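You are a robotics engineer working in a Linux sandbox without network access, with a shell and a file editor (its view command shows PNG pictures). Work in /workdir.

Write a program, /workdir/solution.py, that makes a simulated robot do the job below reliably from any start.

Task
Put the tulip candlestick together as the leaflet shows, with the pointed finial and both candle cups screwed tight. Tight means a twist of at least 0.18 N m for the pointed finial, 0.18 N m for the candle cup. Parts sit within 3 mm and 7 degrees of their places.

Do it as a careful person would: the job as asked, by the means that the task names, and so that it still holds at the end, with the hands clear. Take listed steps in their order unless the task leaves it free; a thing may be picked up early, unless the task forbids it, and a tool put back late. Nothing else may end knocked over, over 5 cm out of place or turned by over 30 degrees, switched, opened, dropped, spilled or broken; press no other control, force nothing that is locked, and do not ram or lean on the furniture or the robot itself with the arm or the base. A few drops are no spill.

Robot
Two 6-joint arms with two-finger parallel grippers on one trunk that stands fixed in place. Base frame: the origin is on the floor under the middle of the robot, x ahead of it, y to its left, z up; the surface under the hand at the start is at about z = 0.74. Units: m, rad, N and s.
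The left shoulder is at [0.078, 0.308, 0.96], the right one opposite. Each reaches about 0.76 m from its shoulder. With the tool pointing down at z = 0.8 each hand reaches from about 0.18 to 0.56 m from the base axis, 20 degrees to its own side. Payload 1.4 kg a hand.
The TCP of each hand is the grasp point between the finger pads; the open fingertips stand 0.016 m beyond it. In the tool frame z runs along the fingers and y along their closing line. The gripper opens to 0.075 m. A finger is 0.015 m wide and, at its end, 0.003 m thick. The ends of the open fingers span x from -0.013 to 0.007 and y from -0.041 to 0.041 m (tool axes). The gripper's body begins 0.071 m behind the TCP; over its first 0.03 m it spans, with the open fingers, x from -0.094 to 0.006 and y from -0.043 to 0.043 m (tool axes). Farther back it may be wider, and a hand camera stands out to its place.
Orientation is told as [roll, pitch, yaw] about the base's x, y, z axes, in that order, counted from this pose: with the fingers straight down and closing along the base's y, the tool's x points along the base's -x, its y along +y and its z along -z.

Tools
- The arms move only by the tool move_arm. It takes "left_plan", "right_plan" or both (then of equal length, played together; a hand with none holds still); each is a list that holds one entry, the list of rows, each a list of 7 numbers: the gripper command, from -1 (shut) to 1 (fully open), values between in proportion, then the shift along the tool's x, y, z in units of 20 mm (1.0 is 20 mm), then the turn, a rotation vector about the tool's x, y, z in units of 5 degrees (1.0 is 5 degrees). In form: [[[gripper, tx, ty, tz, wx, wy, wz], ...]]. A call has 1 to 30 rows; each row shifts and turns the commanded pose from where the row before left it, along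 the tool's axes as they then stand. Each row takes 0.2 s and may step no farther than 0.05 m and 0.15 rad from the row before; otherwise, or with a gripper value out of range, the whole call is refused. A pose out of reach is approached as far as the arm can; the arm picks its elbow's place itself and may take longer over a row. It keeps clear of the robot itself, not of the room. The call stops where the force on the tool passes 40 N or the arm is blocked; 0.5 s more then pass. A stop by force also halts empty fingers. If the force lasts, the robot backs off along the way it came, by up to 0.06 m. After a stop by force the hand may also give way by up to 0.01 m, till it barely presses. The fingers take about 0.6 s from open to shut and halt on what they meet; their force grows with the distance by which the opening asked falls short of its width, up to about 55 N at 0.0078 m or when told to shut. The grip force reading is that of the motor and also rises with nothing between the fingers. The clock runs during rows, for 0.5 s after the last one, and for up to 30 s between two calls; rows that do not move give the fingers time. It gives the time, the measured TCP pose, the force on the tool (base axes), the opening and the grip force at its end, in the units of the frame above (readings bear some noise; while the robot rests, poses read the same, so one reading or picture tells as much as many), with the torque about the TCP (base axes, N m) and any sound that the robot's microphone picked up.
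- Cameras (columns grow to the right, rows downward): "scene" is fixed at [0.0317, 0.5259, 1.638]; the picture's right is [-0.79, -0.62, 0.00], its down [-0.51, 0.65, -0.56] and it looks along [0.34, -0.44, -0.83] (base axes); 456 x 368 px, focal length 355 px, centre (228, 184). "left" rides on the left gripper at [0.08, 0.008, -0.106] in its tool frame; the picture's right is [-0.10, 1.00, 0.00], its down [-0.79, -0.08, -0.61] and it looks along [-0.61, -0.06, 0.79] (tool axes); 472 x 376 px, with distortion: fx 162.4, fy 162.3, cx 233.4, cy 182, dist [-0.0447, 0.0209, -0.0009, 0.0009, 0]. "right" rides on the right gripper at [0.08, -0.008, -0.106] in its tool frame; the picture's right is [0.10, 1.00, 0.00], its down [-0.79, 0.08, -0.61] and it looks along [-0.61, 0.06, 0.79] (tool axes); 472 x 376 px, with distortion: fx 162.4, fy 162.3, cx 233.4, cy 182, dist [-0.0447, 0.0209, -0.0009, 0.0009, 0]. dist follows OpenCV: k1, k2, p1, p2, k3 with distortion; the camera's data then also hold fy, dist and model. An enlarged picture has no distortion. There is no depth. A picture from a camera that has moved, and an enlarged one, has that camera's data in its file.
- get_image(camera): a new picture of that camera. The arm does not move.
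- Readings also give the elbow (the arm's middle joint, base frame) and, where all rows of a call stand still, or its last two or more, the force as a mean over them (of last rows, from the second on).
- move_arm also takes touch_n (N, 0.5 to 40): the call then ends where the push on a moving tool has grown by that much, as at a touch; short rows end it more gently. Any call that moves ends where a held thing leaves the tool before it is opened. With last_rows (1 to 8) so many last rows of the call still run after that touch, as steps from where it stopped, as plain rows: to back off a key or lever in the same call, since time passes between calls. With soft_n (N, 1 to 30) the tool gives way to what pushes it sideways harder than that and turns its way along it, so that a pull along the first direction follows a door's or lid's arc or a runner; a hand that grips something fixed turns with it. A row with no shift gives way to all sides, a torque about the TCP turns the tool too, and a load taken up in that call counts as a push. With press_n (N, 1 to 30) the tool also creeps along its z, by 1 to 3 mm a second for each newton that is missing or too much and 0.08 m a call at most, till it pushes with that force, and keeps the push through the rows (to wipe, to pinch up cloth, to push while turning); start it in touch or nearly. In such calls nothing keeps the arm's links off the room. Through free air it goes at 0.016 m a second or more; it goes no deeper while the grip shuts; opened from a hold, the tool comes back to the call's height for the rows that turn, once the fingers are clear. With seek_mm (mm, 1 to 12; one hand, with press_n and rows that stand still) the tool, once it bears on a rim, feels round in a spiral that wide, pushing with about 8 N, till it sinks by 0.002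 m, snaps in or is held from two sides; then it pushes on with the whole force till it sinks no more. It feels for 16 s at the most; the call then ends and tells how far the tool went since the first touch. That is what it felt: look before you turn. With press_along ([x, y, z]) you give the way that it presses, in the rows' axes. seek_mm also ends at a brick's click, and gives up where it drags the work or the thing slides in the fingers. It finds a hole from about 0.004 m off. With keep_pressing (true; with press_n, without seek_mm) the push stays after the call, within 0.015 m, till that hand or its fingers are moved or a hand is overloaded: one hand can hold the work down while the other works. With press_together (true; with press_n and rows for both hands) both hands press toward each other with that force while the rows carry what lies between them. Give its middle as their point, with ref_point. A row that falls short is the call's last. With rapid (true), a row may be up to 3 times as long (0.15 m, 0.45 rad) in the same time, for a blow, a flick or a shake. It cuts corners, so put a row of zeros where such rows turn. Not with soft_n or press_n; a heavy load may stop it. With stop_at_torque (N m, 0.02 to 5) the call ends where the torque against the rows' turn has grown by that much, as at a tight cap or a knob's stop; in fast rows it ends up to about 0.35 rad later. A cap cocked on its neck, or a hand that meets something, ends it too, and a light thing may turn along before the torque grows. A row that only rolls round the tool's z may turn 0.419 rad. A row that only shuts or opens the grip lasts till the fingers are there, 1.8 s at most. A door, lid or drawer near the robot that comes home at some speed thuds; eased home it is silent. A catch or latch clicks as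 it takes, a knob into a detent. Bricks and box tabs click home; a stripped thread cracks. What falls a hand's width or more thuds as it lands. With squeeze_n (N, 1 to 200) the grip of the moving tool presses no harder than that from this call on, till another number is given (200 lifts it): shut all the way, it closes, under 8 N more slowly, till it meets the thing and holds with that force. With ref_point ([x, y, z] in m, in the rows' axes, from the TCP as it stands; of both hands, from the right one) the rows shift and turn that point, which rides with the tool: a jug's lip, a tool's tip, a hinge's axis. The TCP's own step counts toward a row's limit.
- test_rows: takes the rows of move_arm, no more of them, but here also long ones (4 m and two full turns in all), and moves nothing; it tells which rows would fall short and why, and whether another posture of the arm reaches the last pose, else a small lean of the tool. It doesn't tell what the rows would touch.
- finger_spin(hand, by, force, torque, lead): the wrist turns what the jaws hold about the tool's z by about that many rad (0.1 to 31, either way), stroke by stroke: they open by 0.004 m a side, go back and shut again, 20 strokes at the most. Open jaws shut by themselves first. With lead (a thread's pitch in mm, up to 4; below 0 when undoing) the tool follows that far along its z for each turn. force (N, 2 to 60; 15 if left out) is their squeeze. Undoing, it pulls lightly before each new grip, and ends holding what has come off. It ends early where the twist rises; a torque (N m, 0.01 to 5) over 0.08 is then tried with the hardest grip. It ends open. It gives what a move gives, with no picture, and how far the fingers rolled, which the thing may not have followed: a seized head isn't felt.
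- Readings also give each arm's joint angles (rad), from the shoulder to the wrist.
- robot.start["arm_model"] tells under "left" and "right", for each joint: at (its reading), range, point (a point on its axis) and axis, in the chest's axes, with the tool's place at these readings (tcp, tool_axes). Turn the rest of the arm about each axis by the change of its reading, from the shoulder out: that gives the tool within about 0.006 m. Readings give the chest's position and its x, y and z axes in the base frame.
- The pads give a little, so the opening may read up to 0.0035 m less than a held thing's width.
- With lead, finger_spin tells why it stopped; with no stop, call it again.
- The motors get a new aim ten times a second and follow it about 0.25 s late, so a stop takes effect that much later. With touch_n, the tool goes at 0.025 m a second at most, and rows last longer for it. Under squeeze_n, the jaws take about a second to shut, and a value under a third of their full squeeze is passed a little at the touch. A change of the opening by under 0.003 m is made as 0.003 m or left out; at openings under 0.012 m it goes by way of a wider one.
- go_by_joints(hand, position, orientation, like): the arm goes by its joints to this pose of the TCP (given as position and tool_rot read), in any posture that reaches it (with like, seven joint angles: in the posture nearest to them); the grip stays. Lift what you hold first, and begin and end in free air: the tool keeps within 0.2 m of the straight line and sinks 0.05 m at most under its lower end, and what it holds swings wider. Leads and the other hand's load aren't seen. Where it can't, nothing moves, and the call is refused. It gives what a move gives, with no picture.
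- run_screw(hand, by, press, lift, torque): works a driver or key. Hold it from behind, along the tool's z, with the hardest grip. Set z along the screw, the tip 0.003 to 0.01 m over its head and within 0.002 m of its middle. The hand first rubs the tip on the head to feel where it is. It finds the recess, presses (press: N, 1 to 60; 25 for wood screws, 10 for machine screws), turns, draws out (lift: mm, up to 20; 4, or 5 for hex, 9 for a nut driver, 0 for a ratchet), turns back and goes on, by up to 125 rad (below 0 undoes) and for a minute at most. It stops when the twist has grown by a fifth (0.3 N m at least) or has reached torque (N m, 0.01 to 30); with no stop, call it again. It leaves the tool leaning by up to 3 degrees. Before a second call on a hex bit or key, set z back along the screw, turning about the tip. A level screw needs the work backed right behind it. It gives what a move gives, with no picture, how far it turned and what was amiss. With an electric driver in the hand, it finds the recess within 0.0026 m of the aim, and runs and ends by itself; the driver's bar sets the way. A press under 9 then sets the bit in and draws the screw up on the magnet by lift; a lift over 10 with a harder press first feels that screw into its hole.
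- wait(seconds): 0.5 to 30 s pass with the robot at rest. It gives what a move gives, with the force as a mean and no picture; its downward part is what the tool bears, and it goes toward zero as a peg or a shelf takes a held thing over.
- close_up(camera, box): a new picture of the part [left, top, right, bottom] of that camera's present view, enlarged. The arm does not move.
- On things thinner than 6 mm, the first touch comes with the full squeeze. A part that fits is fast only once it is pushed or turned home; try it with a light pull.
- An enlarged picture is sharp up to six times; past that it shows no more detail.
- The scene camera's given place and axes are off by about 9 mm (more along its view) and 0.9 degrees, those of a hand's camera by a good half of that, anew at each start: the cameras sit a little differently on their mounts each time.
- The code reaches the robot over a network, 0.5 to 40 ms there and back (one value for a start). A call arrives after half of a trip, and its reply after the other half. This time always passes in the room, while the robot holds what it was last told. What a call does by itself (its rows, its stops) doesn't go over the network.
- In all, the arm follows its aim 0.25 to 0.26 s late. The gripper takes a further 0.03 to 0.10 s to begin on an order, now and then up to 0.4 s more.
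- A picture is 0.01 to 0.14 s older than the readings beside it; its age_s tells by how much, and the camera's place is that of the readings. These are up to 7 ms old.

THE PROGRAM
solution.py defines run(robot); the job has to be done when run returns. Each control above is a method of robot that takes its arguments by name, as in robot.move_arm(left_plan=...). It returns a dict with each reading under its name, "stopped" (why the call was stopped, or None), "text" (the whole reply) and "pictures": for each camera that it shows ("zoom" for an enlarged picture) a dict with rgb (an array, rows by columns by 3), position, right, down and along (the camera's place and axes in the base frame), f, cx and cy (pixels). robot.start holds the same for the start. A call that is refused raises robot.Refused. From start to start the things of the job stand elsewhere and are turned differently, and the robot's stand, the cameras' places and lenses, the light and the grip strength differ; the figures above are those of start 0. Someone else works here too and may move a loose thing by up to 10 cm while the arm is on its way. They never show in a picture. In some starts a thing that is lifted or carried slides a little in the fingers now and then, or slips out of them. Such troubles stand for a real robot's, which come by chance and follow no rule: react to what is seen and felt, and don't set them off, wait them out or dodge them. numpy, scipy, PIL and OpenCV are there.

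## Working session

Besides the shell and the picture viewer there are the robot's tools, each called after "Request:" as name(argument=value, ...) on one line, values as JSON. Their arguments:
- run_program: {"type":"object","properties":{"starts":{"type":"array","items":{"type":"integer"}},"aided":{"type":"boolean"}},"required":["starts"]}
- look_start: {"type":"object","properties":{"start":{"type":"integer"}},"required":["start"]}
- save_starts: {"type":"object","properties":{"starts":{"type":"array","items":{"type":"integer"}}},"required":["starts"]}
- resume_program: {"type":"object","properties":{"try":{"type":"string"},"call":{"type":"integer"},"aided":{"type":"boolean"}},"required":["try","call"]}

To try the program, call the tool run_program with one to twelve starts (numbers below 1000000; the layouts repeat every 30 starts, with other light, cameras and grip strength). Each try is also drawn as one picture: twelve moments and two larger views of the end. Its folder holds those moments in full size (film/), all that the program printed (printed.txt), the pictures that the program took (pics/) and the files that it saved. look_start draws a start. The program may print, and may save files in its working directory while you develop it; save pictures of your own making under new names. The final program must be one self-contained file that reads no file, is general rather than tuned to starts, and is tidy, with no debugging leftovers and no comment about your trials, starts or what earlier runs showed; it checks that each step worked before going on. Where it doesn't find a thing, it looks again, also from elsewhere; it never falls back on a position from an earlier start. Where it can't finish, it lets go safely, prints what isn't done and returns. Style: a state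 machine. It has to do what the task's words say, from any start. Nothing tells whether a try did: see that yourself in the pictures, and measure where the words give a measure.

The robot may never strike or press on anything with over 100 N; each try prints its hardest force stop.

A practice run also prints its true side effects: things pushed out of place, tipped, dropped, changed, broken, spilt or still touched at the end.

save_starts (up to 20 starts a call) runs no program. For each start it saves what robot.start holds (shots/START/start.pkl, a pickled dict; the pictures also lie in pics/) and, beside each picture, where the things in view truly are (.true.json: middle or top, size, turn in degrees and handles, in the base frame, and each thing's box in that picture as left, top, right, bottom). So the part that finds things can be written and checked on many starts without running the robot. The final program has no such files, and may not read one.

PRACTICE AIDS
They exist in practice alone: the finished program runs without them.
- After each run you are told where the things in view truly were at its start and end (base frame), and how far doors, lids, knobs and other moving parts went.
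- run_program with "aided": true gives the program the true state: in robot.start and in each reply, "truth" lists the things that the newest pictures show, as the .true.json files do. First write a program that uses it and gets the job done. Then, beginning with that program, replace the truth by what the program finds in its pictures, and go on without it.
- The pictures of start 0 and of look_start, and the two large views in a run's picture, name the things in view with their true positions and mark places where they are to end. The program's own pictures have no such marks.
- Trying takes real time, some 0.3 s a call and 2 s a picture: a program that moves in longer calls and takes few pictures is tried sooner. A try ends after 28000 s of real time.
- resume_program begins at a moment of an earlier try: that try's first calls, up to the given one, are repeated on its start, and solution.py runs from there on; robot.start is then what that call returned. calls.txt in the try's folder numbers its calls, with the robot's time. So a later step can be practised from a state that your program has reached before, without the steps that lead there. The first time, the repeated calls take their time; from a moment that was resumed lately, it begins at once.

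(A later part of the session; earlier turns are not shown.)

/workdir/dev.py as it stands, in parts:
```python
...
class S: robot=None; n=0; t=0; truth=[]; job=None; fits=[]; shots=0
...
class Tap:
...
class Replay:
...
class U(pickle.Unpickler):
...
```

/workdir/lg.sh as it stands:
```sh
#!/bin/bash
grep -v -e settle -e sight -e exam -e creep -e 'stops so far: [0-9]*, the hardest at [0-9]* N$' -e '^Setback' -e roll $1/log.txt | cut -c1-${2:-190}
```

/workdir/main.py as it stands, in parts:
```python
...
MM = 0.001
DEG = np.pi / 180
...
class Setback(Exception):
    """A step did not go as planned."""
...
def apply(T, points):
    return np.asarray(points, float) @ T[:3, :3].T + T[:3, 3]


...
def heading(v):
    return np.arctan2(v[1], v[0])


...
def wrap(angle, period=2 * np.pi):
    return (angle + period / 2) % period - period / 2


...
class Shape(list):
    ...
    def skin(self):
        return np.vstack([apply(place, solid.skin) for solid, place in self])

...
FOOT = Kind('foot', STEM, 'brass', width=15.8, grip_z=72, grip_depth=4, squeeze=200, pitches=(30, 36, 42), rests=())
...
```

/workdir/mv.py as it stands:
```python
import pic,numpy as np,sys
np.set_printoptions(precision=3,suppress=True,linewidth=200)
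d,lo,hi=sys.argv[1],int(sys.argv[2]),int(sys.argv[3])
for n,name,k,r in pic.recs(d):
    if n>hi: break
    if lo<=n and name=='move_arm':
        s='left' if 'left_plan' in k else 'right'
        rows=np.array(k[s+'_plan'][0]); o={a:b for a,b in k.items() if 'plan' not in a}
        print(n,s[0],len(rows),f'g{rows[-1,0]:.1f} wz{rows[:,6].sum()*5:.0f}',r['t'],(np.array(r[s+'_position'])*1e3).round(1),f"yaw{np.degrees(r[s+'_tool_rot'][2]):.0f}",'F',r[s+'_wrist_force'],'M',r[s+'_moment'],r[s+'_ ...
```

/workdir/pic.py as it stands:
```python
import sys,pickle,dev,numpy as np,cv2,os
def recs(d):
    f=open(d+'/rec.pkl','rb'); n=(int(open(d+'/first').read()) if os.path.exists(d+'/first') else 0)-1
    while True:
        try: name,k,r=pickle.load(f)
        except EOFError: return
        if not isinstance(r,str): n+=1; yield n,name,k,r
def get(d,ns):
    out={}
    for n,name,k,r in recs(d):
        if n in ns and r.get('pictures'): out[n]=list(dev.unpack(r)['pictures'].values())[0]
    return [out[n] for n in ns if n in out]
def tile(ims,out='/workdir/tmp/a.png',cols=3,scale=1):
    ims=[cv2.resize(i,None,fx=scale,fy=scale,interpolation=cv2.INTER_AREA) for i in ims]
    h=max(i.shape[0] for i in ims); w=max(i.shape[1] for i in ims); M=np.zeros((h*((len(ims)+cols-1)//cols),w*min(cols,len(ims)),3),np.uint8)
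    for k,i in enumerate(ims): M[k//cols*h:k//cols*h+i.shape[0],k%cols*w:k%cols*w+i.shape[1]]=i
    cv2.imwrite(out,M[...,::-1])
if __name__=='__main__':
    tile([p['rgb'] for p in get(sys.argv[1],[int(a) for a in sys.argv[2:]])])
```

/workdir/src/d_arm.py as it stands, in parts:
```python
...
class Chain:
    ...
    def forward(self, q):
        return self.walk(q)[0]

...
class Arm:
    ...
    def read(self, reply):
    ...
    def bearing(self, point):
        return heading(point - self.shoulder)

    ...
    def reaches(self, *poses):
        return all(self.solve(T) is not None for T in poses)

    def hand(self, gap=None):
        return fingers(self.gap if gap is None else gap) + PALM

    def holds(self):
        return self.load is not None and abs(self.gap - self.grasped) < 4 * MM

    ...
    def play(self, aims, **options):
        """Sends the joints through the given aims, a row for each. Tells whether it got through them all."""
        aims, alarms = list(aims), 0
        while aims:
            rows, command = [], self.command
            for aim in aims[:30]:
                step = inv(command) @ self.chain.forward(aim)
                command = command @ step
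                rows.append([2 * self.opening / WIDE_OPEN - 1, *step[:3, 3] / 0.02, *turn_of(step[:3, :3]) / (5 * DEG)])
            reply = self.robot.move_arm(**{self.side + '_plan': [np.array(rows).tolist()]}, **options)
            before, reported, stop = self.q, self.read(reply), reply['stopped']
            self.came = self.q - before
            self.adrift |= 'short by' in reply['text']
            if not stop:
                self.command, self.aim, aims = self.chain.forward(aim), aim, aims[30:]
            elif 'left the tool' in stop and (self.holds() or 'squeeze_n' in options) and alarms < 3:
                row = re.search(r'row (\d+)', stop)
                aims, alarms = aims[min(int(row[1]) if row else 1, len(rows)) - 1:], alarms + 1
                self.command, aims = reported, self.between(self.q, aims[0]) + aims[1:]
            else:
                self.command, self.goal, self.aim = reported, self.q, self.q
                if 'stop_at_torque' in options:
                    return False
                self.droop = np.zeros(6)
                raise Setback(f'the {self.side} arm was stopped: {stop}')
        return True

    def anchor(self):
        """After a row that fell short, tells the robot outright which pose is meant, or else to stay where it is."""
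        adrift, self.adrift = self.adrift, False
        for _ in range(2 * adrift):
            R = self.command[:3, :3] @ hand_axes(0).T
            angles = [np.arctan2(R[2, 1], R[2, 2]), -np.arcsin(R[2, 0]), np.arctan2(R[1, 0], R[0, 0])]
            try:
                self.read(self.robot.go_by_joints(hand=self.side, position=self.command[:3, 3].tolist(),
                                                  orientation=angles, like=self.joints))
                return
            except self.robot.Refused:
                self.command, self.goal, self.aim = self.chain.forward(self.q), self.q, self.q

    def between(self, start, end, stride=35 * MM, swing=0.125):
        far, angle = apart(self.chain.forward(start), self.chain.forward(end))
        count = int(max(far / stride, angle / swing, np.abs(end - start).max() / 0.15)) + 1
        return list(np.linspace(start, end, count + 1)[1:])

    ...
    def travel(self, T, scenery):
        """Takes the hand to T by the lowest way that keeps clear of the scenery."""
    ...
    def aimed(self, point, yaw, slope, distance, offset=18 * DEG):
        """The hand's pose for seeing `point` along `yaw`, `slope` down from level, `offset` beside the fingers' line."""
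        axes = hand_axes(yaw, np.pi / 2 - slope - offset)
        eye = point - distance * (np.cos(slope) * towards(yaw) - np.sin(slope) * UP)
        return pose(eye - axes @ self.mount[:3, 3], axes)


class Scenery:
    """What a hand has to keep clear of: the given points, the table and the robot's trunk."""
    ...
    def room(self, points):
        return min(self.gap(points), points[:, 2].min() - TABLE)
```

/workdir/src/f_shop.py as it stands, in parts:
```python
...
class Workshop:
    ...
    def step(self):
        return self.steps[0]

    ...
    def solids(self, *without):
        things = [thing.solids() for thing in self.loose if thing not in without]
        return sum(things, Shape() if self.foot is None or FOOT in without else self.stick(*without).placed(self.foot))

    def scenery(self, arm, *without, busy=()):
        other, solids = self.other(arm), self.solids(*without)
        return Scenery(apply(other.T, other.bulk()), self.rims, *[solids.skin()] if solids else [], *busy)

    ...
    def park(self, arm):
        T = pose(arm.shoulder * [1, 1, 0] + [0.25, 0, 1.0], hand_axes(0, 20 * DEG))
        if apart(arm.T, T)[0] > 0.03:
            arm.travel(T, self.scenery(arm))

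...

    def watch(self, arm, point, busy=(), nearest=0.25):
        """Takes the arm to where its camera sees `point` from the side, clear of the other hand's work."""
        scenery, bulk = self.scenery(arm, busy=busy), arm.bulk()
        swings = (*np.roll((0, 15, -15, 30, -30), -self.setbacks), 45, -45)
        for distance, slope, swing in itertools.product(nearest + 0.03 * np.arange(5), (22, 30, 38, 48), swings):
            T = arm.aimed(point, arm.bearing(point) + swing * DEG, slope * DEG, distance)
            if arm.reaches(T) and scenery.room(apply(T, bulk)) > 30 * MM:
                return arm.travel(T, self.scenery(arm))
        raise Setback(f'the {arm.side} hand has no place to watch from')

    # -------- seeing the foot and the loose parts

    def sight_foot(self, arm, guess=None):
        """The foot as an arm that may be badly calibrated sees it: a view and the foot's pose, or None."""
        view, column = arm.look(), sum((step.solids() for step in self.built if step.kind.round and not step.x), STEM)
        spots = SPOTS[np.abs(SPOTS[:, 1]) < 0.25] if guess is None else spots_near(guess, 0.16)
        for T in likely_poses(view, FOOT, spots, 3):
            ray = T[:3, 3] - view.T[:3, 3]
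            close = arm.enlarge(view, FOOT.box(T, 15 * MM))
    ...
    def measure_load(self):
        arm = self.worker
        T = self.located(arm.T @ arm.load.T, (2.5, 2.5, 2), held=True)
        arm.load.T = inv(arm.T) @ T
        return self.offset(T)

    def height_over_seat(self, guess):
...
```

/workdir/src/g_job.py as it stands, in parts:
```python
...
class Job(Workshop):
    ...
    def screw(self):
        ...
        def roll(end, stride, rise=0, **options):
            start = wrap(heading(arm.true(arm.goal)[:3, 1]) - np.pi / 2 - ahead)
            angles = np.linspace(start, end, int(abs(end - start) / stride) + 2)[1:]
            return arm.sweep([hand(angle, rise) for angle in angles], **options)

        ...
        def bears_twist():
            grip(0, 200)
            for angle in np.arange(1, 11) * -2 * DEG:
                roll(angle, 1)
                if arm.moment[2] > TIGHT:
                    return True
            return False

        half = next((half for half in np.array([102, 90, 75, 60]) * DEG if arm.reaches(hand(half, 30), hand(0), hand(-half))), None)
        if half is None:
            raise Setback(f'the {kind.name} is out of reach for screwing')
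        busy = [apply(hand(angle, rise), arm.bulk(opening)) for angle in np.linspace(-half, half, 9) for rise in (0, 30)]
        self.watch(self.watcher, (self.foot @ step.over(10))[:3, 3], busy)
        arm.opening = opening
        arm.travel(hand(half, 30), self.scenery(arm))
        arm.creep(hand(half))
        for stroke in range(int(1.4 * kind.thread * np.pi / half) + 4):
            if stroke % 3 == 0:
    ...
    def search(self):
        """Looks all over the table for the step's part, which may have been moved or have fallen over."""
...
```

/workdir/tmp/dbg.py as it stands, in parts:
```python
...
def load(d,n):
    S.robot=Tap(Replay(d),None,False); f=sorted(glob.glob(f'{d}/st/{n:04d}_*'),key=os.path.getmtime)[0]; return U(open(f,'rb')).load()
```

```bash
cd /workdir; python3 mv.py runs/030_start37 957 995 | cut -c1-190; grep -v 'stops so far: [0-9]*, the hardest at [0-9]* N$' runs/030_start37/log.txt | awk -F'[][ ]' '$2>956 && $2<996' | sed 's/right hand out of reach, approached as far as the arm can//; s/TEXT stops so far: 1, the hardest at 51 N//' | cut -c1-150
```

```text
957 l 5 g1.0 wz6 930.0 [302.4  93.5 969.7] yaw-85 F [-2.3, 1.7, -1.2] M [-0.02, 0.06, -0.01] 0.075 0.0 {}  
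958 r 14 g0.3 wz-64 933.6 [333.2 -38.6 937.2] yaw149 F [-1.2, -2.4, -1.1] M [0.03, -0.01, -0.02] 0.0499 0.2 {}  
959 r 4 g0.3 wz-1 934.9 [334.5 -33.9 928.5] yaw149 F [0.8, -0.2, 0.8] M [0.0, 0.02, -0.02] 0.0499 0.1 {}  
960 r 3 g0.3 wz0 936.0 [332.6 -35.2 918.9] yaw149 F [-0.2, 0.0, 1.0] M [0.02, 0.0, 0.01] 0.0499 0.1 {}  
961 r 3 g0.3 wz0 937.1 [333.2 -35.1 912.8] yaw149 F [0.1, -1.3, -0.2] M [0.02, 0.03, 0.01] 0.0499 0.1 {}  
962 r 3 g0.3 wz0 938.3 [334.2 -35.2 910.2] yaw149 F [-0.3, -0.1, 0.4] M [-0.01, -0.01, 0.0] 0.0499 0.1 {}  
963 r 3 g0.3 wz0 939.4 [333.6 -36.5 906.2] yaw149 F [-1.7, -0.7, -0.1] M [-0.05, -0.01, -0.02] 0.0499 0.2 {}  
968 r 1 g0.3 wz0 941.0 [331.2 -38.  902.9] yaw149 F [0.8, 0.9, 1.4] M [0.02, 0.0, 0.08] 0.0499 0.1 {'rapid': True}  
969 r 3 g0.3 wz0 942.1 [330.8 -37.9 902.6] yaw149 F [-0.2, 0.1, 0.6] M [0.0, -0.04, 0.02] 0.0499 0.1 {}  
970 r 3 g0.3 wz0 943.2 [330.3 -38.7 901.6] yaw149 F [1.5, 1.6, 0.1] M [-0.04, -0.01, 0.01] 0.0499 0.1 {}  
971 r 3 g0.3 wz-0 944.4 [330.1 -37.9 904.1] yaw149 F [1.4, 1.4, -0.3] M [0.02, 0.0, 0.0] 0.0499 0.0 {}  
972 r 3 g0.3 wz0 945.5 [331.1 -37.1 907.6] yaw149 F [0.8, 1.6, 0.2] M [-0.01, 0.02, 0.01] 0.0499 0.1 {}  
973 r 1 g-1.0 wz0 947.0 [331.3 -37.2 907.5] yaw149 F [0.6, 1.5, 0.5] M [-0.07, 0.01, 0.0] 0.0301 25.6 {'squeeze_n': 28}  
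974 r 17 g-1.0 wz204 948.5 [332.8 -38.  906.5] yaw125 F [0.4, -0.9, 0.1] M [-0.07, 0.13, 0.09] 0.0301 26.3 {'rapid': True, 'stop_at_torque': 0.2}  
975 r 1 g0.3 wz0 949.4 [332.  -38.2 908.4] yaw124 F [0.1, -1.1, 0.1] M [-0.01, -0.04, 0.04] 0.0502 0.1 {'squeeze_n': 200}  
976 r 11 g0.3 wz-204 950.6 [329.1 -36.1 904.6] yaw169 F [1.5, 1.1, 1.4] M [-0.03, 0.04, -0.04] 0.0502 0.0 {'rapid': True}  
977 r 7 g0.3 wz19 952.5 [326.3 -40.5 907.8] yaw150 F [-0.8, -1.5, -0.9] M [-0.02, -0.03, 0.03] 0.0502 0.1 {}  
978 r 3 g0.3 wz1 953.6 [329.7 -34.8 906.6] yaw149 F [-1.2, -2.1, -0.3] M [0.01, 0.01, 0.01] 0.0502 0.1 {}  
979 r 3 g0.3 wz-0 954.7 [330.  -36.7 905.3] yaw149 F [-1.3, -2.1, 0.0] M [-0.02, 0.0, -0.01] 0.0502 0.1 {}  
980 r 1 g-1.0 wz0 956.4 [329.9 -35.7 905.9] yaw149 F [0.2, -0.9, -0.7] M [-0.05, 0.02, 0.0] 0.0295 23.9 {'squeeze_n': 28}  
981 r 17 g-1.0 wz204 957.4 [329.7 -35.1 905.5] yaw136 F [1.2, -1.6, 0.0] M [-0.17, 0.22, 0.11] 0.0295 24.1 {'rapid': True, 'stop_at_torque': 0.2}  
982 r 1 g0.3 wz0 958.3 [329.6 -35.1 905.3] yaw136 F [-0.2, -0.6, 0.0] M [-0.01, -0.04, 0.03] 0.0505 0.1 {'squeeze_n': 200}  
983 r 11 g0.3 wz-204 959.3 [333.5 -34.3 896.6] yaw168 F [1.7, 3.2, -0.4] M [-0.01, 0.03, 0.0] 0.0505 0.1 {'rapid': True}  
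984 r 7 g0.3 wz19 961.2 [328.2 -41.  901.6] yaw150 F [0.2, 0.5, 0.1] M [-0.01, 0.01, -0.02] 0.0505 0.0 {}  
985 r 3 g0.3 wz1 962.3 [326.4 -39.7 905.1] yaw149 F [-0.2, -0.9, -0.9] M [0.0, -0.04, 0.03] 0.0505 0.0 {}  
986 r 3 g0.3 wz-0 963.5 [326.6 -35.  908.2] yaw149 F [-0.3, -0.4, -0.7] M [0.03, -0.03, 0.03] 0.0505 0.1 {}  
987 r 3 g0.3 wz-0 964.6 [329.2 -32.5 911.1] yaw149 F [-0.2, -2.0, -1.2] M [0.05, 0.02, 0.01] 0.0505 0.1 {}  
988 r 1 g-1.0 wz0 966.1 [327.9 -34.5 911.2] yaw149 F [0.9, 0.5, -0.1] M [-0.03, 0.03, -0.05] 0.0295 28.4 {'squeeze_n': 28}  
989 r 17 g-1.0 wz204 966.8 [327.7 -33.2 910.7] yaw141 F [-0.8, -2.3, 0.7] M [-0.16, 0.12, 0.08] 0.0291 26.0 {'rapid': True, 'stop_at_torque': 0.2}  
990 r 1 g0.3 wz0 967.7 [327.6 -32.8 910.7] yaw141 F [-1.1, -1.3, -0.2] M [-0.01, 0.01, 0.05] 0.0502 0.0 {'squeeze_n': 200}  
995 r 1 g0.3 wz-0 969.4 [327.4 -32.8 910.8] yaw141 F [-0.8, -1.2, 0.2] M [0.02, -0.04, 0.03] 0.0502 0.1 {'rapid': True}  
[957 930s] watch left [-41.5 289.3 111.7] q [ 27. -12. 125.  35.  53. -46.]
[963 939s]    creep True 1.0 1.8 3.2 | -1.1 0.4 -0.8 | -0.5 0.4 -1.4 | 0.5 0.3 0.4 | -0.2 -1.0 -0.9
[967 939s]   meas [ 1.3 -1.5  3.5] lean1.4 sup 0.35/0.43 dp [-1.6 -3.5 -0.6] w [-1.2  1.3 -2.1] true[-0.3  0.1  4. ] tilt0 foot[353.  25.]y-101.0
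[972 946s]    settle r [0.2 0.4 1.1] 0.4
[974 948s]    roll 17 True 0.09 0.0301
[979 955s]    settle r [-0.9  0.7 -0.5] 0.5
[981 957s]    roll 17 True 0.11 0.0295
[987 965s]    settle r [-1.5  5.   5.5] 1.3
[989 967s]    roll 17 True 0.08 0.0291
[994 968s]   meas [ 0.7 -0.7  3.5] lean0.2 sup 0.52/0.47 dp [ 2.9 -0.6  3.2] w [ 0.6  0.9 -0.6] true[-0.3  0.1  4. ] tilt0 foot[353.  25.]y-101.0
[995 969s] SETBACK the right arm cannot reach that far [('cup', [335, -58, 880], 0), ('cup', [371, 108, 876], 0)]
[995 969s] == recover candle cup real 1939
```

```bash
cd /workdir; python3 - <<'E'
import pic,numpy as np
for n,name,k,r in pic.recs('runs/030_start37'):
    if n in (973,974,976,981,989): print(n,repr(r['text'])[:1500],{a:b for a,b in r.items() if not a.startswith(('left','right','text','chest','truth'))},'\n')
    if n>990: break
E
```

```text
973 "t: 947.0\nleft_position: [0.3031, 0.0923, 0.9708]\nleft_tool_rot: [0.04, -0.833, -1.48]\nleft_wrist_force: [-1.0, 1.7, -0.1]\nleft_mean force: [-0.61, 0.37, -0.49]\nleft_moment: [0.02, 0.04, -0.01]\nleft_finger_gap: 0.075\nleft_grasp_force: 0.0\nleft_joint angles: [0.468, -0.202, 0.0, 2.176, 0.602, 0.922, -0.799]\nleft_elbow: [0.0299, 0.3151, 1.2191]\nright_position: [0.3313, -0.0372, 0.9075]\nright_tool_rot: [-0.07, 0.052, 2.601]\nright_wrist_force: [0.6, 1.5, 0.5]\nright_mean force: [0.57, 0.98, 0.0]\nright_moment: [-0.07, 0.01, 0.0]\nright_finger_gap: 0.0301\nright_grasp_force: 25.6\nright_joint angles: [0.904, 0.333, 0.0, 1.737, 0.995, 1.613, -1.7]\nright_elbow: [0.1259, -0.216, 1.2089]\nright joints allow a turn about the tool's z of: [0.349, -0.349]\nchest position: [0.0, -0.0001, 0.96]\nchest axes: [[1.0, 0.0, 0.0], [0.0, 1.0, 0.0], [0.0, 0.0, 1.0]]\nstops so far: 1, the hardest at 51 N" {'stopped': None, 't': 947.0, 'stops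 so far': '1, the hardest at 51 N', 'pictures': {}} 

974 "t: 948.5\nleft_position: [0.3031, 0.0924, 0.9709]\nleft_tool_rot: [0.04, -0.833, -1.48]\nleft_wrist_force: [0.1, 1.2, 0.0]\nleft_moment: [0.03, 0.08, -0.04]\nleft_finger_gap: 0.075\nleft_grasp_force: 0.1\nleft_joint angles: [0.468, -0.202, 0.0, 2.176, 0.602, 0.922, -0.799]\nleft_elbow: [0.0299, 0.3151, 1.2191]\nright_position: [0.3328, -0.038, 0.9065]\nright_tool_rot: [-0.099, 0.021, 2.175]\nright_wrist_force: [0.4, -0.9, 0.1]\nright_moment: [-0.07, 0.13, 0.09]\nright_finger_gap: 0.0301\nright_grasp_force: 26.3\nright_joint angles: [0.899, 0.393, 0.0, 1.655, 1.005, 1.62, -1.279]\nright_elbow: [0.1351, -0.2049, 1.2039]\nright hand out of reach, approached as far as the arm can: row 3 (row 3: the arm would meet the other arm; short by 0.001 m and 0.175 rad)\nright joints allow a turn about the tool's z of: [0.0, -0.698]\nchest position: [0.0001, -0.0001, 0.96]\nchest axes: [[1.0, 0.0, -0.0001], [0.0, 1.0, 0.0], [0.0001, 0.0, 1.0]]\nstops so far: 1, the hardest at 51 N" {'stopped': None, 't': 948.5, 'stops so far': '1, the hardest at 51 N', 'pictures': {}} 

976 "t: 950.6\nleft_position: [0.3032, 0.0923, 0.971]\nleft_tool_rot: [0.04, -0.833, -1.48]\nleft_wrist_force: [-0.2, 1.3, -0.2]\nleft_moment: [0.03, 0.04, -0.06]\nleft_finger_gap: 0.075\nleft_grasp_force: 0.0\nleft_joint angles: [0.468, -0.202, 0.0, 2.176, 0.602, 0.922, -0.799]\nleft_elbow: [0.0299, 0.3151, 1.2191]\nright_position: [0.3291, -0.0361, 0.9046]\nright_tool_rot: [-0.04, 0.075, 2.948]\nright_wrist_force: [1.5, 1.1, 1.4]\nright_moment: [-0.03, 0.04, -0.04]\nright_finger_gap: 0.0502\nright_grasp_force: 0.0\nright_joint angles: [0.901, 0.29, 0.0, 1.812, 0.97, 1.618, -2.051]\nright_elbow: [0.1189, -0.225, 1.2128]\nright hand out of reach, approached as far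 as the arm can: row 3 (row 3: joint 6 at its end (1 is at the shoulder); short by 0.001 m and 0.175 rad)\nright joints allow a turn about the tool's z of: [0.698, 0.0]\nchest position: [0.0, -0.0001, 0.96]\nchest axes: [[1.0, 0.0, 0.0], [0.0, 1.0, 0.0], [0.0, 0.0, 1.0]]\nstops so far: 1, the hardest at 51 N" {'stopped': None, 't': 950.6, 'stops so far': '1, the hardest at 51 N', 'pictures': {}} 

981 "t: 957.4\nleft_position: [0.3034, 0.0922, 0.9712]\nleft_tool_rot: [0.038, -0.833, -1.475]\nleft_wrist_force: [-0.8, 1.3, -0.7]\nleft_moment: [-0.01, 0.0, -0.03]\nleft_finger_gap: 0.075\nleft_grasp_force: 0.0\nleft_joint angles: [0.468, -0.202, 0.0, 2.175, 0.602, 0.922, -0.796]\nleft_elbow: [0.0309, 0.3149, 1.2191]\nright_position: [0.3297, -0.0351, 0.9055]\nright_tool_rot: [-0.075, 0.047, 2.377]\nright_wrist_force: [1.2, -1.6, 0.0]\nright_moment: [-0.17, 0.22, 0.11]\nright_finger_gap: 0.0295\nright_grasp_force: 24.1\nright_joint angles: [0.916, 0.38, 0.0, 1.679, 1.012, 1.625, -1.464]\nright_elbow: [0.1323, -0.2057, 1.2049]\nright hand out of reach, approached as far as the arm can: row 2 (row 2: the arm would meet the other arm; short by 0.002 m and 0.192 rad)\nright joints allow a turn about the tool's z of: [0.0, -0.524]\nchest position: [0.0001, -0.0001, 0.96]\nchest axes: [[1.0, 0.0, -0.0001], [0.0, 1.0, 0.0], [0.0001, 0.0, 1.0]]\nstops so far: 1, the hardest at 51 N" {'stopped': None, 't': 957.4, 'stops so far': '1, the hardest at 51 N', 'pictures': {}} 

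989 "t: 966.8\nleft_position: [0.3034, 0.0919, 0.9715]\nleft_tool_rot: [0.038, -0.835, -1.476]\nleft_wrist_force: [0.0, -0.2, -0.7]\nleft_moment: [-0.01, -0.02, -0.02]\nleft_finger_gap: 0.075\nleft_grasp_force: 0.1\nleft_joint angles: [0.469, -0.201, 0.0, 2.173, 0.602, 0.922, -0.794]\nleft_elbow: [0.0309, 0.3149, 1.2191]\nright_position: [0.3277, -0.0332, 0.9107]\nright_tool_rot: [-0.091, 0.042, 2.459]\nright_wrist_force: [-0.8, -2.3, 0.7]\nright_moment: [-0.16, 0.12, 0.08]\nright_finger_gap: 0.0291\nright_grasp_force: 26.0\nright_joint angles: [0.92, 0.346, 0.0, 1.707, 0.998, 1.614, -1.543]\nright_elbow: [0.126, -0.2129, 1.208]\nright hand out of reach, approached as far as the arm can: row 1 (row 1: the arm would meet the other arm; short by 0.002 m and 0.07 rad)\nright joints allow a turn about the tool's z of: [0.0, -0.524]\nchest position: [0.0, -0.0001, 0.96]\nchest axes: [[1.0, 0.0, 0.0], [0.0, 1.0, 0.0], [0.0, 0.0, 1.0]]\nstops so far: 1, the hardest at 51 N" {'stopped': None, 't': 966.8, 'stops so far': '1, the hardest at 51 N', 'pictures': {}} 
```

```bash
cd /workdir; python3 - <<'E'
def sub(f,a,b,n=1):
    s=open('src/'+f).read(); assert s.count(a)==n,(f,a,s.count(a)); open('src/'+f,'w').write(s.replace(a,b))
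s=open('src/d_arm.py').read()
a=s.index("            before, reported, stop = "); b=s.index("    def anchor(self):")
s=s[:a]+'''            before, reported, stop = self.q, self.read(reply), reply['stopped']
            self.came = self.q - before
            short = re.search(r'row (\\d+): (.*?); short by', reply['text'])  # such a row is the call's last
            self.adrift |= bool(short)
            if not stop and not short:
                self.command, self.aim, aims = self.chain.forward(aim), aim, aims[30:]
                continue
            self.command, self.aim, alarms = reported, self.q, alarms + 1
            if stop:
                row = re.search(r'row (\\d+)', stop)
                aims = aims[min(int(row[1]) if row else 1, len(rows)) - 1:]
                harmless = 'left the tool' in stop and (self.holds() or 'squeeze_n' in options)
            else:
                aims, harmless = aims[int(short[1]):], 'other arm' not in short[2]
            if not harmless or alarms > 4:
                self.goal = self.q
                if stop and 'stop_at_torque' in options:
                    return False
                self.droop = np.zeros(6)
                raise Setback(f'the {self.side} arm was stopped: {stop or short[2]}')
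            aims = aims and self.between(self.q, aims[0]) + aims[1:]
        return True

'''+s[b:]
open('src/d_arm.py','w').write(s)
s=open('src/f_shop.py').read()
a=s.index("    def watch("); b=s.index("    # -------- seeing the foot and the loose parts")
s=s[:a]+'''    def watch(self, arm, point, busy=(), nearest=0.25):
        """Takes the arm to where its camera sees `point` from the side, well away from the other hand's `busy` points."""
        scenery, work, bulk = self.scenery(arm), Scenery(*busy).tree, arm.bulk()
        swings = *np.roll((0, 15, -15, 30, -30), -self.setbacks), 45, -45
        enough, most, best = (60 + 10 * min(self.setbacks, 3)) * MM, 30 * MM, None
        for distance, slope, swing in itertools.product(nearest + 0.03 * np.arange(6), (22, 30, 38, 48), swings):
            T = arm.aimed(point, arm.bearing(point) + swing * DEG, slope * DEG, distance)
            space = work.query(apply(T, bulk), distance_upper_bound=enough)[0].min()
            if space > most and scenery.room(apply(T, bulk)) > 30 * MM and arm.reaches(T):
                most, best = space, T
            if most > enough:
                break
        if best is None:
            raise Setback(f'the {arm.side} hand has no place to watch from')
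        arm.travel(best, scenery)

'''+s[b:]
open('src/f_shop.py','w').write(s)
sub('f_shop.py','''    def scenery(self, arm, *without, busy=()):''','''    def scenery(self, arm, *without):''')
sub('f_shop.py','''*[solids.skin()] if solids else [], *busy)''','''*[solids.skin()] if solids else [])''')
sub('g_job.py','''        half = next((half for half in np.array([102, 90, 75, 60]) * DEG if arm.reaches(hand(half, 30), hand(0), hand(-half))), None)
''','''        half = next((half for half in np.array([102, 90, 75, 60, 45]) * DEG
                     if all(arm.reaches(hand(share * half, -12), hand(share * half, 35)) for share in (-1.05, 0, 1.05))), None)
''')
sub('g_job.py','''        arm = self.worker
        if arm.load and arm.load.kind is not FOOT:
            arm.close_on''','''        arm = self.worker
        if self.setbacks % 2 == 0:  # either hand may be in the other's way
            self.park(self.watcher)
        if arm.load and arm.load.kind is not FOOT:
            arm.close_on''')
E
./build.sh; cat > tmp/w3.py <<'E'
exec(open('/workdir/tmp/dbg.py').read())
class Done(Exception): pass
for d in sys.argv[1:]:
    S.robot=Tap(Replay(d),None,False); out=[]; seen=set()
    for f in sorted(glob.glob(d+'/st/*_place.pkl')+glob.glob(d+'/st/*_screw.pkl')):
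        j=U(open(f,'rb')).load(); name=f[:-4].split('_')[-1]
        if (name,len(j.built)) in seen: continue
        seen.add((name,len(j.built))); j.setbacks=0
        for a in j.arms:
            def tr(T,sc,a=a):
                fr=sys._getframe(1).f_locals; c=(T@a.mount)[:3,3]-fr['point']; h=sys._getframe(2).f_locals.get('half')
                raise Done(f"{a.side[0]}{np.linalg.norm(c)*100:.0f}/{np.degrees(np.arcsin(c[2]/np.linalg.norm(c))):.0f}/{np.degrees(wrap(heading(-c)-a.bearing(fr['point']))):.0f}"+('' if fr['most']>1 else f"!{fr['most']*1e3:.0f}")+(f'h{np.degrees(h):.0f}' if h else ''))
            a.travel=tr
        try: getattr(j,name)()
        except (Done,Setback) as e: out.append(f'{j.step.kind.name.split()[-1]}:{e}')
    print(d,' '.join(out))
E
python3 tmp/w3.py runs/030_start3[5679]; for r in 35 36 39; do grep -h 'settle' runs/030_start$r/log.txt; done | python3 -c "
import sys,re,numpy as np
a=np.array([np.linalg.norm([float(x) for x in re.search(r'\[([^\]]*)\] [\d.]+\$',l.strip())[1].split()]) for l in sys.stdin]); print(len(a),np.percentile(a,[50,90,97,100]))"
```

```text
runs/030_start35 ball:r31/22/15 collar:r31/22/15 arm:r31/22/30 finial:r31/22/15 finial:r34/22/15h102 dish:r31/30/0 dish:r28/22/0 cup:l31/22/-30 cup:r34/22/15h102 cup:l31/22/-15 cup:l34/22/-15h102 candle:l31/22/0 candle:l31/22/0 shade:l31/22/0 shade:l31/22/0
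runs/030_start36 ball:r31/22/15 collar:r31/22/15 arm:r34/22/15 finial:r31/22/15 finial:r34/22/30h102 dish:r31/22/15 dish:r31/22/15 cup:l34/22/-15 cup:r37/22/0h102 cup:l31/22/0 cup:l34/22/0h102 candle:l31/22/-15 candle:l31/22/0 shade:l31/22/-15 shade:l31/22/0
runs/030_start37 ball:r31/22/15 collar:r31/22/15 arm:r31/22/30 finial:r31/22/15 finial:r34/22/30h102 dish:r34/22/15 dish:r31/22/0 cup:l34/22/-45 cup:r37/22/0h102 cup:l31/22/-15 cup:l37/22/0h102
runs/030_start39 ball:r31/22/15 collar:r31/22/15 arm:r31/22/30 finial:r31/22/15 finial:l34/22/-45h102 dish:r31/22/15 dish:r31/22/0 cup:l31/22/-15 cup:r34/22/0h102 cup:l31/22/-15 cup:l34/22/-45h102 candle:l31/22/0 candle:l31/22/0 shade:l31/22/0 shade:l31/22/0
130 [1.31719262 1.88706104 2.05453418 4.37035468]
```

```bash
cd /workdir; ./lg.sh runs/030_start36 200 | grep -B4 -A14 SETBACK | cut -c1-200; echo; grep -B5 SETBACK runs/030_start39/log.txt | cut -c1-170;  grep -e ' loose ' runs/030_start39/log.txt | tail -4 | cut -c1-330
```

```text
[302 243s] == next_step finial real 458
[302 243s] == fetch finial real 458
[317 258s] took finial gap 28.9 miss [-0.5  1.  -0.5] pitch 12 load [0.5 0.  6.5] lean 13
[318 260s] TEXT stopped in row 5 (left hand): the held thing left the tool; the commanded pose is now the measured one
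[318 260s] SETBACK the left arm was stopped: stopped in row 5 (left hand): the held thing left the tool; the commanded pose is now the measured one [('finial', [394, 341, 768], 0)]
[318 260s] == recover finial real 482
[324 272s] == review finial real 494
[325 274s] watch right [-128.8 -257.   117.9] q [ 31. -26. 138.  25.  68. -22.]
[326 278s] watch left [-143.6  250.3  118.8] q [ 24. -39. 143.  31.  64. -27.]
[330 278s]   review 12 sup 0.46 n 2719 [344.9  18.1 739.7] yaw 104.4
[330 278s]   review 7 sup 0.39 n 1206 [344.8  17.8 833.6] yaw 104.4
[336 278s]   meas [ 5.3  4.3 -3.5] lean2.7 sup 0.06/0.40 dp [-0.   0.2  0.1] w [ 0.6 -3.3 -0.3] true[  50.  325. -102.] tilt0 foot[344.  16.]y-72.0
[336 278s] == next_step finial real 508
[336 278s] == search finial real 508
[342 286s] loose [('dish', 538, 325), ('dish', 518, 412), ('cup', 291, -263), ('cup', 293, -375), ('candle', 383, -373), ('shade', 486, -261), ('shade', 487, -372), ('candle', 381, -262), ('finial', 3
[342 286s] == fetch finial real 518
[359 303s] took finial gap 28.9 miss [ 0.1 -0.8  0.9] pitch 12 load [0.2 0.  6.6] lean 13
[360 304s] == place finial real 543
[361 308s] watch right [-117.6 -231.9  106.1] q [ 34. -21. 138.  19.  71. -20.]

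[139 100s] == move_foot ball real 175
[139 100s] == next_step ball real 175
[139 100s] == fetch ball real 175
[142 106s]   exam ball [291.4 364.  746.8] tilt 1 sup 0.79 score 0.84 n 443 err[-15.3   9.8   0.8]
[143 106s]   exam collar [326.4 283.6 746.3] tilt 0 sup 0.06 score 0.04 n 416 err[-1.5  5.6  0.3]
[143 106s] SETBACK a part next to the ball has been moved [('ball', [307, 354, 767], 0)]
--
[464 437s] == step_done finial real 870
[464 437s] == next_step drip dish real 870
[464 437s] == fetch drip dish real 870
[467 442s]   exam drip dish [477.1 417.4 742.5] tilt 1 sup 0.60 score 0.65 n 562 err[-13.8  13.3  -3.5]
[468 442s]   exam drip dish [530.4 346.6 747.7] tilt 0 sup 0.23 score 0.16 n 561 err[-11.7  14.5   1.7]
[468 442s] SETBACK a part next to the drip dish has been moved [('dish', [491, 404, 754], 0), ('dish', [542, 332, 754], 0)]
[66 42s] loose [('dish', 557, 350), ('ball', 317, 358), ('collar', 343, 283), ('finial', 424, 311), ('dish', 501, 421), ('arm', 484, 228)]
[79 45s] loose [('dish', 557, 350), ('ball', 317, 358), ('collar', 343, 283), ('finial', 424, 311), ('dish', 501, 421), ('arm', 484, 228), ('cup', 317, -319), ('cup', 319, -431), ('candle', 408, -429), ('shade', 511, -316), ('shade', 513, -428), ('candle', 407, -318)]
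[219 169s] loose [('dish', 557, 350), ('dish', 501, 421), ('cup', 317, -319), ('cup', 319, -431), ('candle', 408, -429), ('shade', 511, -316), ('shade', 513, -428), ('candle', 407, -318), ('collar', 318, 289), ('finial', 401, 312), ('arm', 455, 225)]
[497 466s] loose [('dish', 477, 417), ('cup', 317, -319), ('cup', 319, -431), ('candle', 408, -429), ('shade', 511, -316), ('shade', 513, -428), ('candle', 407, -318), ('dish', 533, 342)]
```

```bash
cd /workdir; for r in 35 36 37 39; do grep -e ' cal ' -e misfit -e '] foot' -e mount runs/030_start$r/log.txt | head -10 | cut -c1-150; grep ' exam ' runs/030_start$r/log.txt | awk -F'[][ ]' '$2>170' | grep -e 'score 0.[4-9]' | awk '!s[$4 $5]++' | awk '!s[$4]++' | sed 's/.*exam//; s/\[.*err/ err/' | tr '\n' ';'; echo; done
```

```text
[4 2s] mount left [-4.1  3.1  5.1] [ 0.1 -0.1 -0. ] [102.9 102.4 100. ]
[8 4s] mount right [-4.4  2.1  3. ] [-0.1 -0.   0.2] [105.9 106.6 104.5]
[52 33s] cal left [-1.2  1.   0.2  2.6 -1.5 -2.2] [9.  1.9 3.2]
[52 33s] cal right [ 0.9 -1.   2.7 -5.8  0.4 -2.9] [-9.  -1.9  5.2]
[52 33s] misfit [ 1.6  0.2  0.6  0.6  1.8  2.8 31.3  1.   1.4] [array([572.1,  61.8, 740. ])]
[52 33s] foot [572.1  61.8 740. ] err[0.1 4.8 0.3] yaw1.3
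[148 103s] cal left [-1.3  0.2  0.2  2.9 -1.3 -2.1] [10.2  2.  -3. ]
[148 103s] cal right [ 1.1  0.1  1.2 -5.2  0.7 -3. ] [-10.2  -2.    8. ]
[148 103s] misfit [ 1.7  0.4  0.6  1.1  1.8  1.5 33.8  0.6  0.9  1.   0.5  0.8  1.9  0.5  0.7  0.8  0.6] [array([573.9,  64. , 740. ]), array([353.8, 
[148 103s] foot [353.8  21.4 740. ] err[1.8 3.4 0.3] yaw1.7
 collar  err[-6.2  6.3 -3.1]; arm  err[-3.   8.2 -3.6] yaw-0.2; finial  err[-5.   9.2 -4.5]; drip dish  err[-5.  10.8 -5.1]; candle cup  err[ 3.5  0.3 -0.5]; shade  err[6.3 5.1 0.5];
[4 2s] mount left [1.7 1.5 4.1] [-0.4 -0.  -0.1] [97.3 97.  94.3]
[8 4s] mount right [ 2.3  0.9 -2.8] [-0.2 -0.1  0.1] [94.7 93.5 88.5]
[53 38s] cal left [-1.1  0.4  0.3  1.  -0.6  1.8] [4.8 3.  3.1]
[53 38s] cal right [ 0.   0.6  0.5 -2.7 -1.3  0.8] [-4.8 -3.   5. ]
[53 38s] misfit [0.6 0.5 0.5 0.9 0.9 1.2 0.9 0.6 0.4 1.6] [array([512.9,  -6.5, 740. ])]
[53 38s] foot [512.9  -6.5 740. ] err[2.9 4.5 0.3] yaw-0.1
[137 102s] cal left [-0.8  0.4  0.4  1.1 -0.5  1.8] [4.8 5.  2.8]
[137 102s] cal right [ 0.3  0.3  0.5 -2.5 -1.3  0.8] [-4.8 -5.   2.7]
[137 102s] misfit [0.6 0.6 0.7 0.9 0.8 1.3 0.9 0.7 0.4 1.6 0.4 0.3 0.6 0.8 0.7 0.9 0.7 0.9] [array([511.2,  -6.4, 740. ]), array([344.5,  19.7, 740. ]
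[137 102s] foot [344.5  19.7 740. ] err[0.5 3.7 0.3] yaw1.9
 collar  err[-5.2  5.9  1. ]; arm  err[-3.1  8.3 -0.4] yaw-0.2; finial  err[-2.6  7.7 -1.4]; drip dish  err[-2.8  8.9 -1.7]; candle cup  err[ 1.4 -1.8 -1.9]; shade  err[ 2.8  0.8 -1.5];
[4 2s] mount left [ 1.  -3.  -3.9] [-0.   0.2  0.8] [112.5 120.4 126.4]
[8 4s] mount right [-4.3  1.7 -2. ] [-0.1  0.   0.1] [93.1 94.9 96.6]
[49 32s] cal left [-0.4 -0.   1.5 -1.8 -2.7  1.6] [-4.8  4.6  5.8]
[49 32s] cal right [-1.5  0.2  0.8  3.2 -2.4  2.5] [ 4.8 -4.6 -0.5]
[49 32s] misfit [1.4 0.5 0.5 0.7 1.8 1.5 0.6 0.5 0.8] [array([533.9,  57.3, 740. ])]
[49 32s] foot [533.9  57.3 740. ] err[-5.1 -4.7  0.3] yaw-0.4
[141 100s] cal left [-0.3 -0.2  1.5 -1.7 -2.7  1.6] [-4.6  6.1  3.8]
[141 100s] cal right [-1.4  0.1  0.7  3.1 -2.5  2.5] [ 4.6 -6.1 -1.9]
[141 100s] misfit [1.5 0.5 0.5 0.9 1.7 1.7 0.8 0.7 0.5 1.1 0.2 0.6 1.4 0.6 0.8 0.7 0.9] [array([533.8,  58.1, 740. ]), array([346.1,  22.8, 740. ])]
[141 100s] foot [346.1  22.8 740. ] err[-6.9 -2.2  0.3] yaw-0.0
 collar  err[-7.1 -0.5 -0.4]; arm  err[-5.7 -0.  -1.4] yaw-1.1; finial  err[-4.9  0.4 -2.5]; drip dish  err[-3.5 -0.6 -2.4]; candle cup  err[-15.6  -5.4  -2.6];
[4 2s] mount left [ 3.7  1.6 -2.5] [-0.2 -0.1  0.3] [90.8 91.5 93.5]
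[8 3s] mount right [ 1.6 -7.   3.4] [-0.2 -0.1 -0.1] [101.9 102.4 100. ]
[53 36s] cal left [ 0.4  3.7  2.7 -4.8  3.2  3.9] [-3.5  0.6 25.2]
[53 36s] cal right [-0.4  0.4  0.9 -0.9 -2.  -2.7] [ 3.5 -0.6  5.1]
[53 36s] misfit [36.4 29.5  9.5  1.6  7.8  1.2  0.8  0.3  0.6  1.2] [array([527.6, -60.8, 740. ])]
[53 36s] foot [527.6 -60.8 740. ] err[4.6 3.2 0.3] yaw0.3
[139 100s] cal left [0.5 0.6 1.6 1.2 2.5 0.4] [2.2 5.3 6.5]
[139 100s] cal right [ 1.  -0.   0.9 -0.6 -1.9 -2.9] [-2.2 -5.3  2.1]
[139 100s] misfit [42.5 40.3  1.7  0.7  2.4  1.1  0.8  0.8  0.4  1.4  1.   0.8  0.6  1.   0.5  0.8  0.8  0.8] [array([515., -55., 740.]), array([333.7
[139 100s] foot [333.7 -20.5 740. ] err[-9.3  5.5  0.3] yaw2.0
 collar  err[-9.7 11.3 -0.2]; arm  err[-9.8 11.1 -2.3] yaw0.2; finial  err[-9.6 11.4 -1.4]; drip dish  err[-13.8  13.3  -3.5]; candle cup  err[-5.1  0.5 -2.1]; shade  err[-4.   4.5 -1. ];
```

```bash
cd /workdir; ls; wc -l src/*.py; cat build.sh; cat conf.json; cat resume.txt 2>/dev/null
```

```text
__pycache__
build.sh
calib.py
conf.json
dev.py
drops.py
dv.py
exp.py
fcal.py
footcal.py
fr.py
gcal.py
grid.py
hooks.py
kin.py
lg.sh
lib.py
main.py
models.py
mont.py
mv.py
pic.py
pics
resume.txt
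runs
shots
sol_dev.py
solution.py
src
start0
t1.py
t2.py
t3.py
t4.py
t5.py
t6.py
t7.py
t8.py
t9.py
tmp
truth.py
vis.py
  303 src/a_head.py
  127 src/b_parts.py
  221 src/c_vision.py
  331 src/d_arm.py
  140 src/e_find.py
  332 src/f_shop.py
  364 src/g_job.py
 1818 total
#!/bin/bash
cd /workdir; python3 - <<'P'
import glob
open('main.py','w').write('\n\n\n'.join(open(f).read().strip('\n') for f in sorted(glob.glob('src/*.py')))+'\n')
P
python3 -c "import main" 
{"patience":7,"real":4800}
/workdir/runs/020_start17/st/0583_fetch.pkl
```

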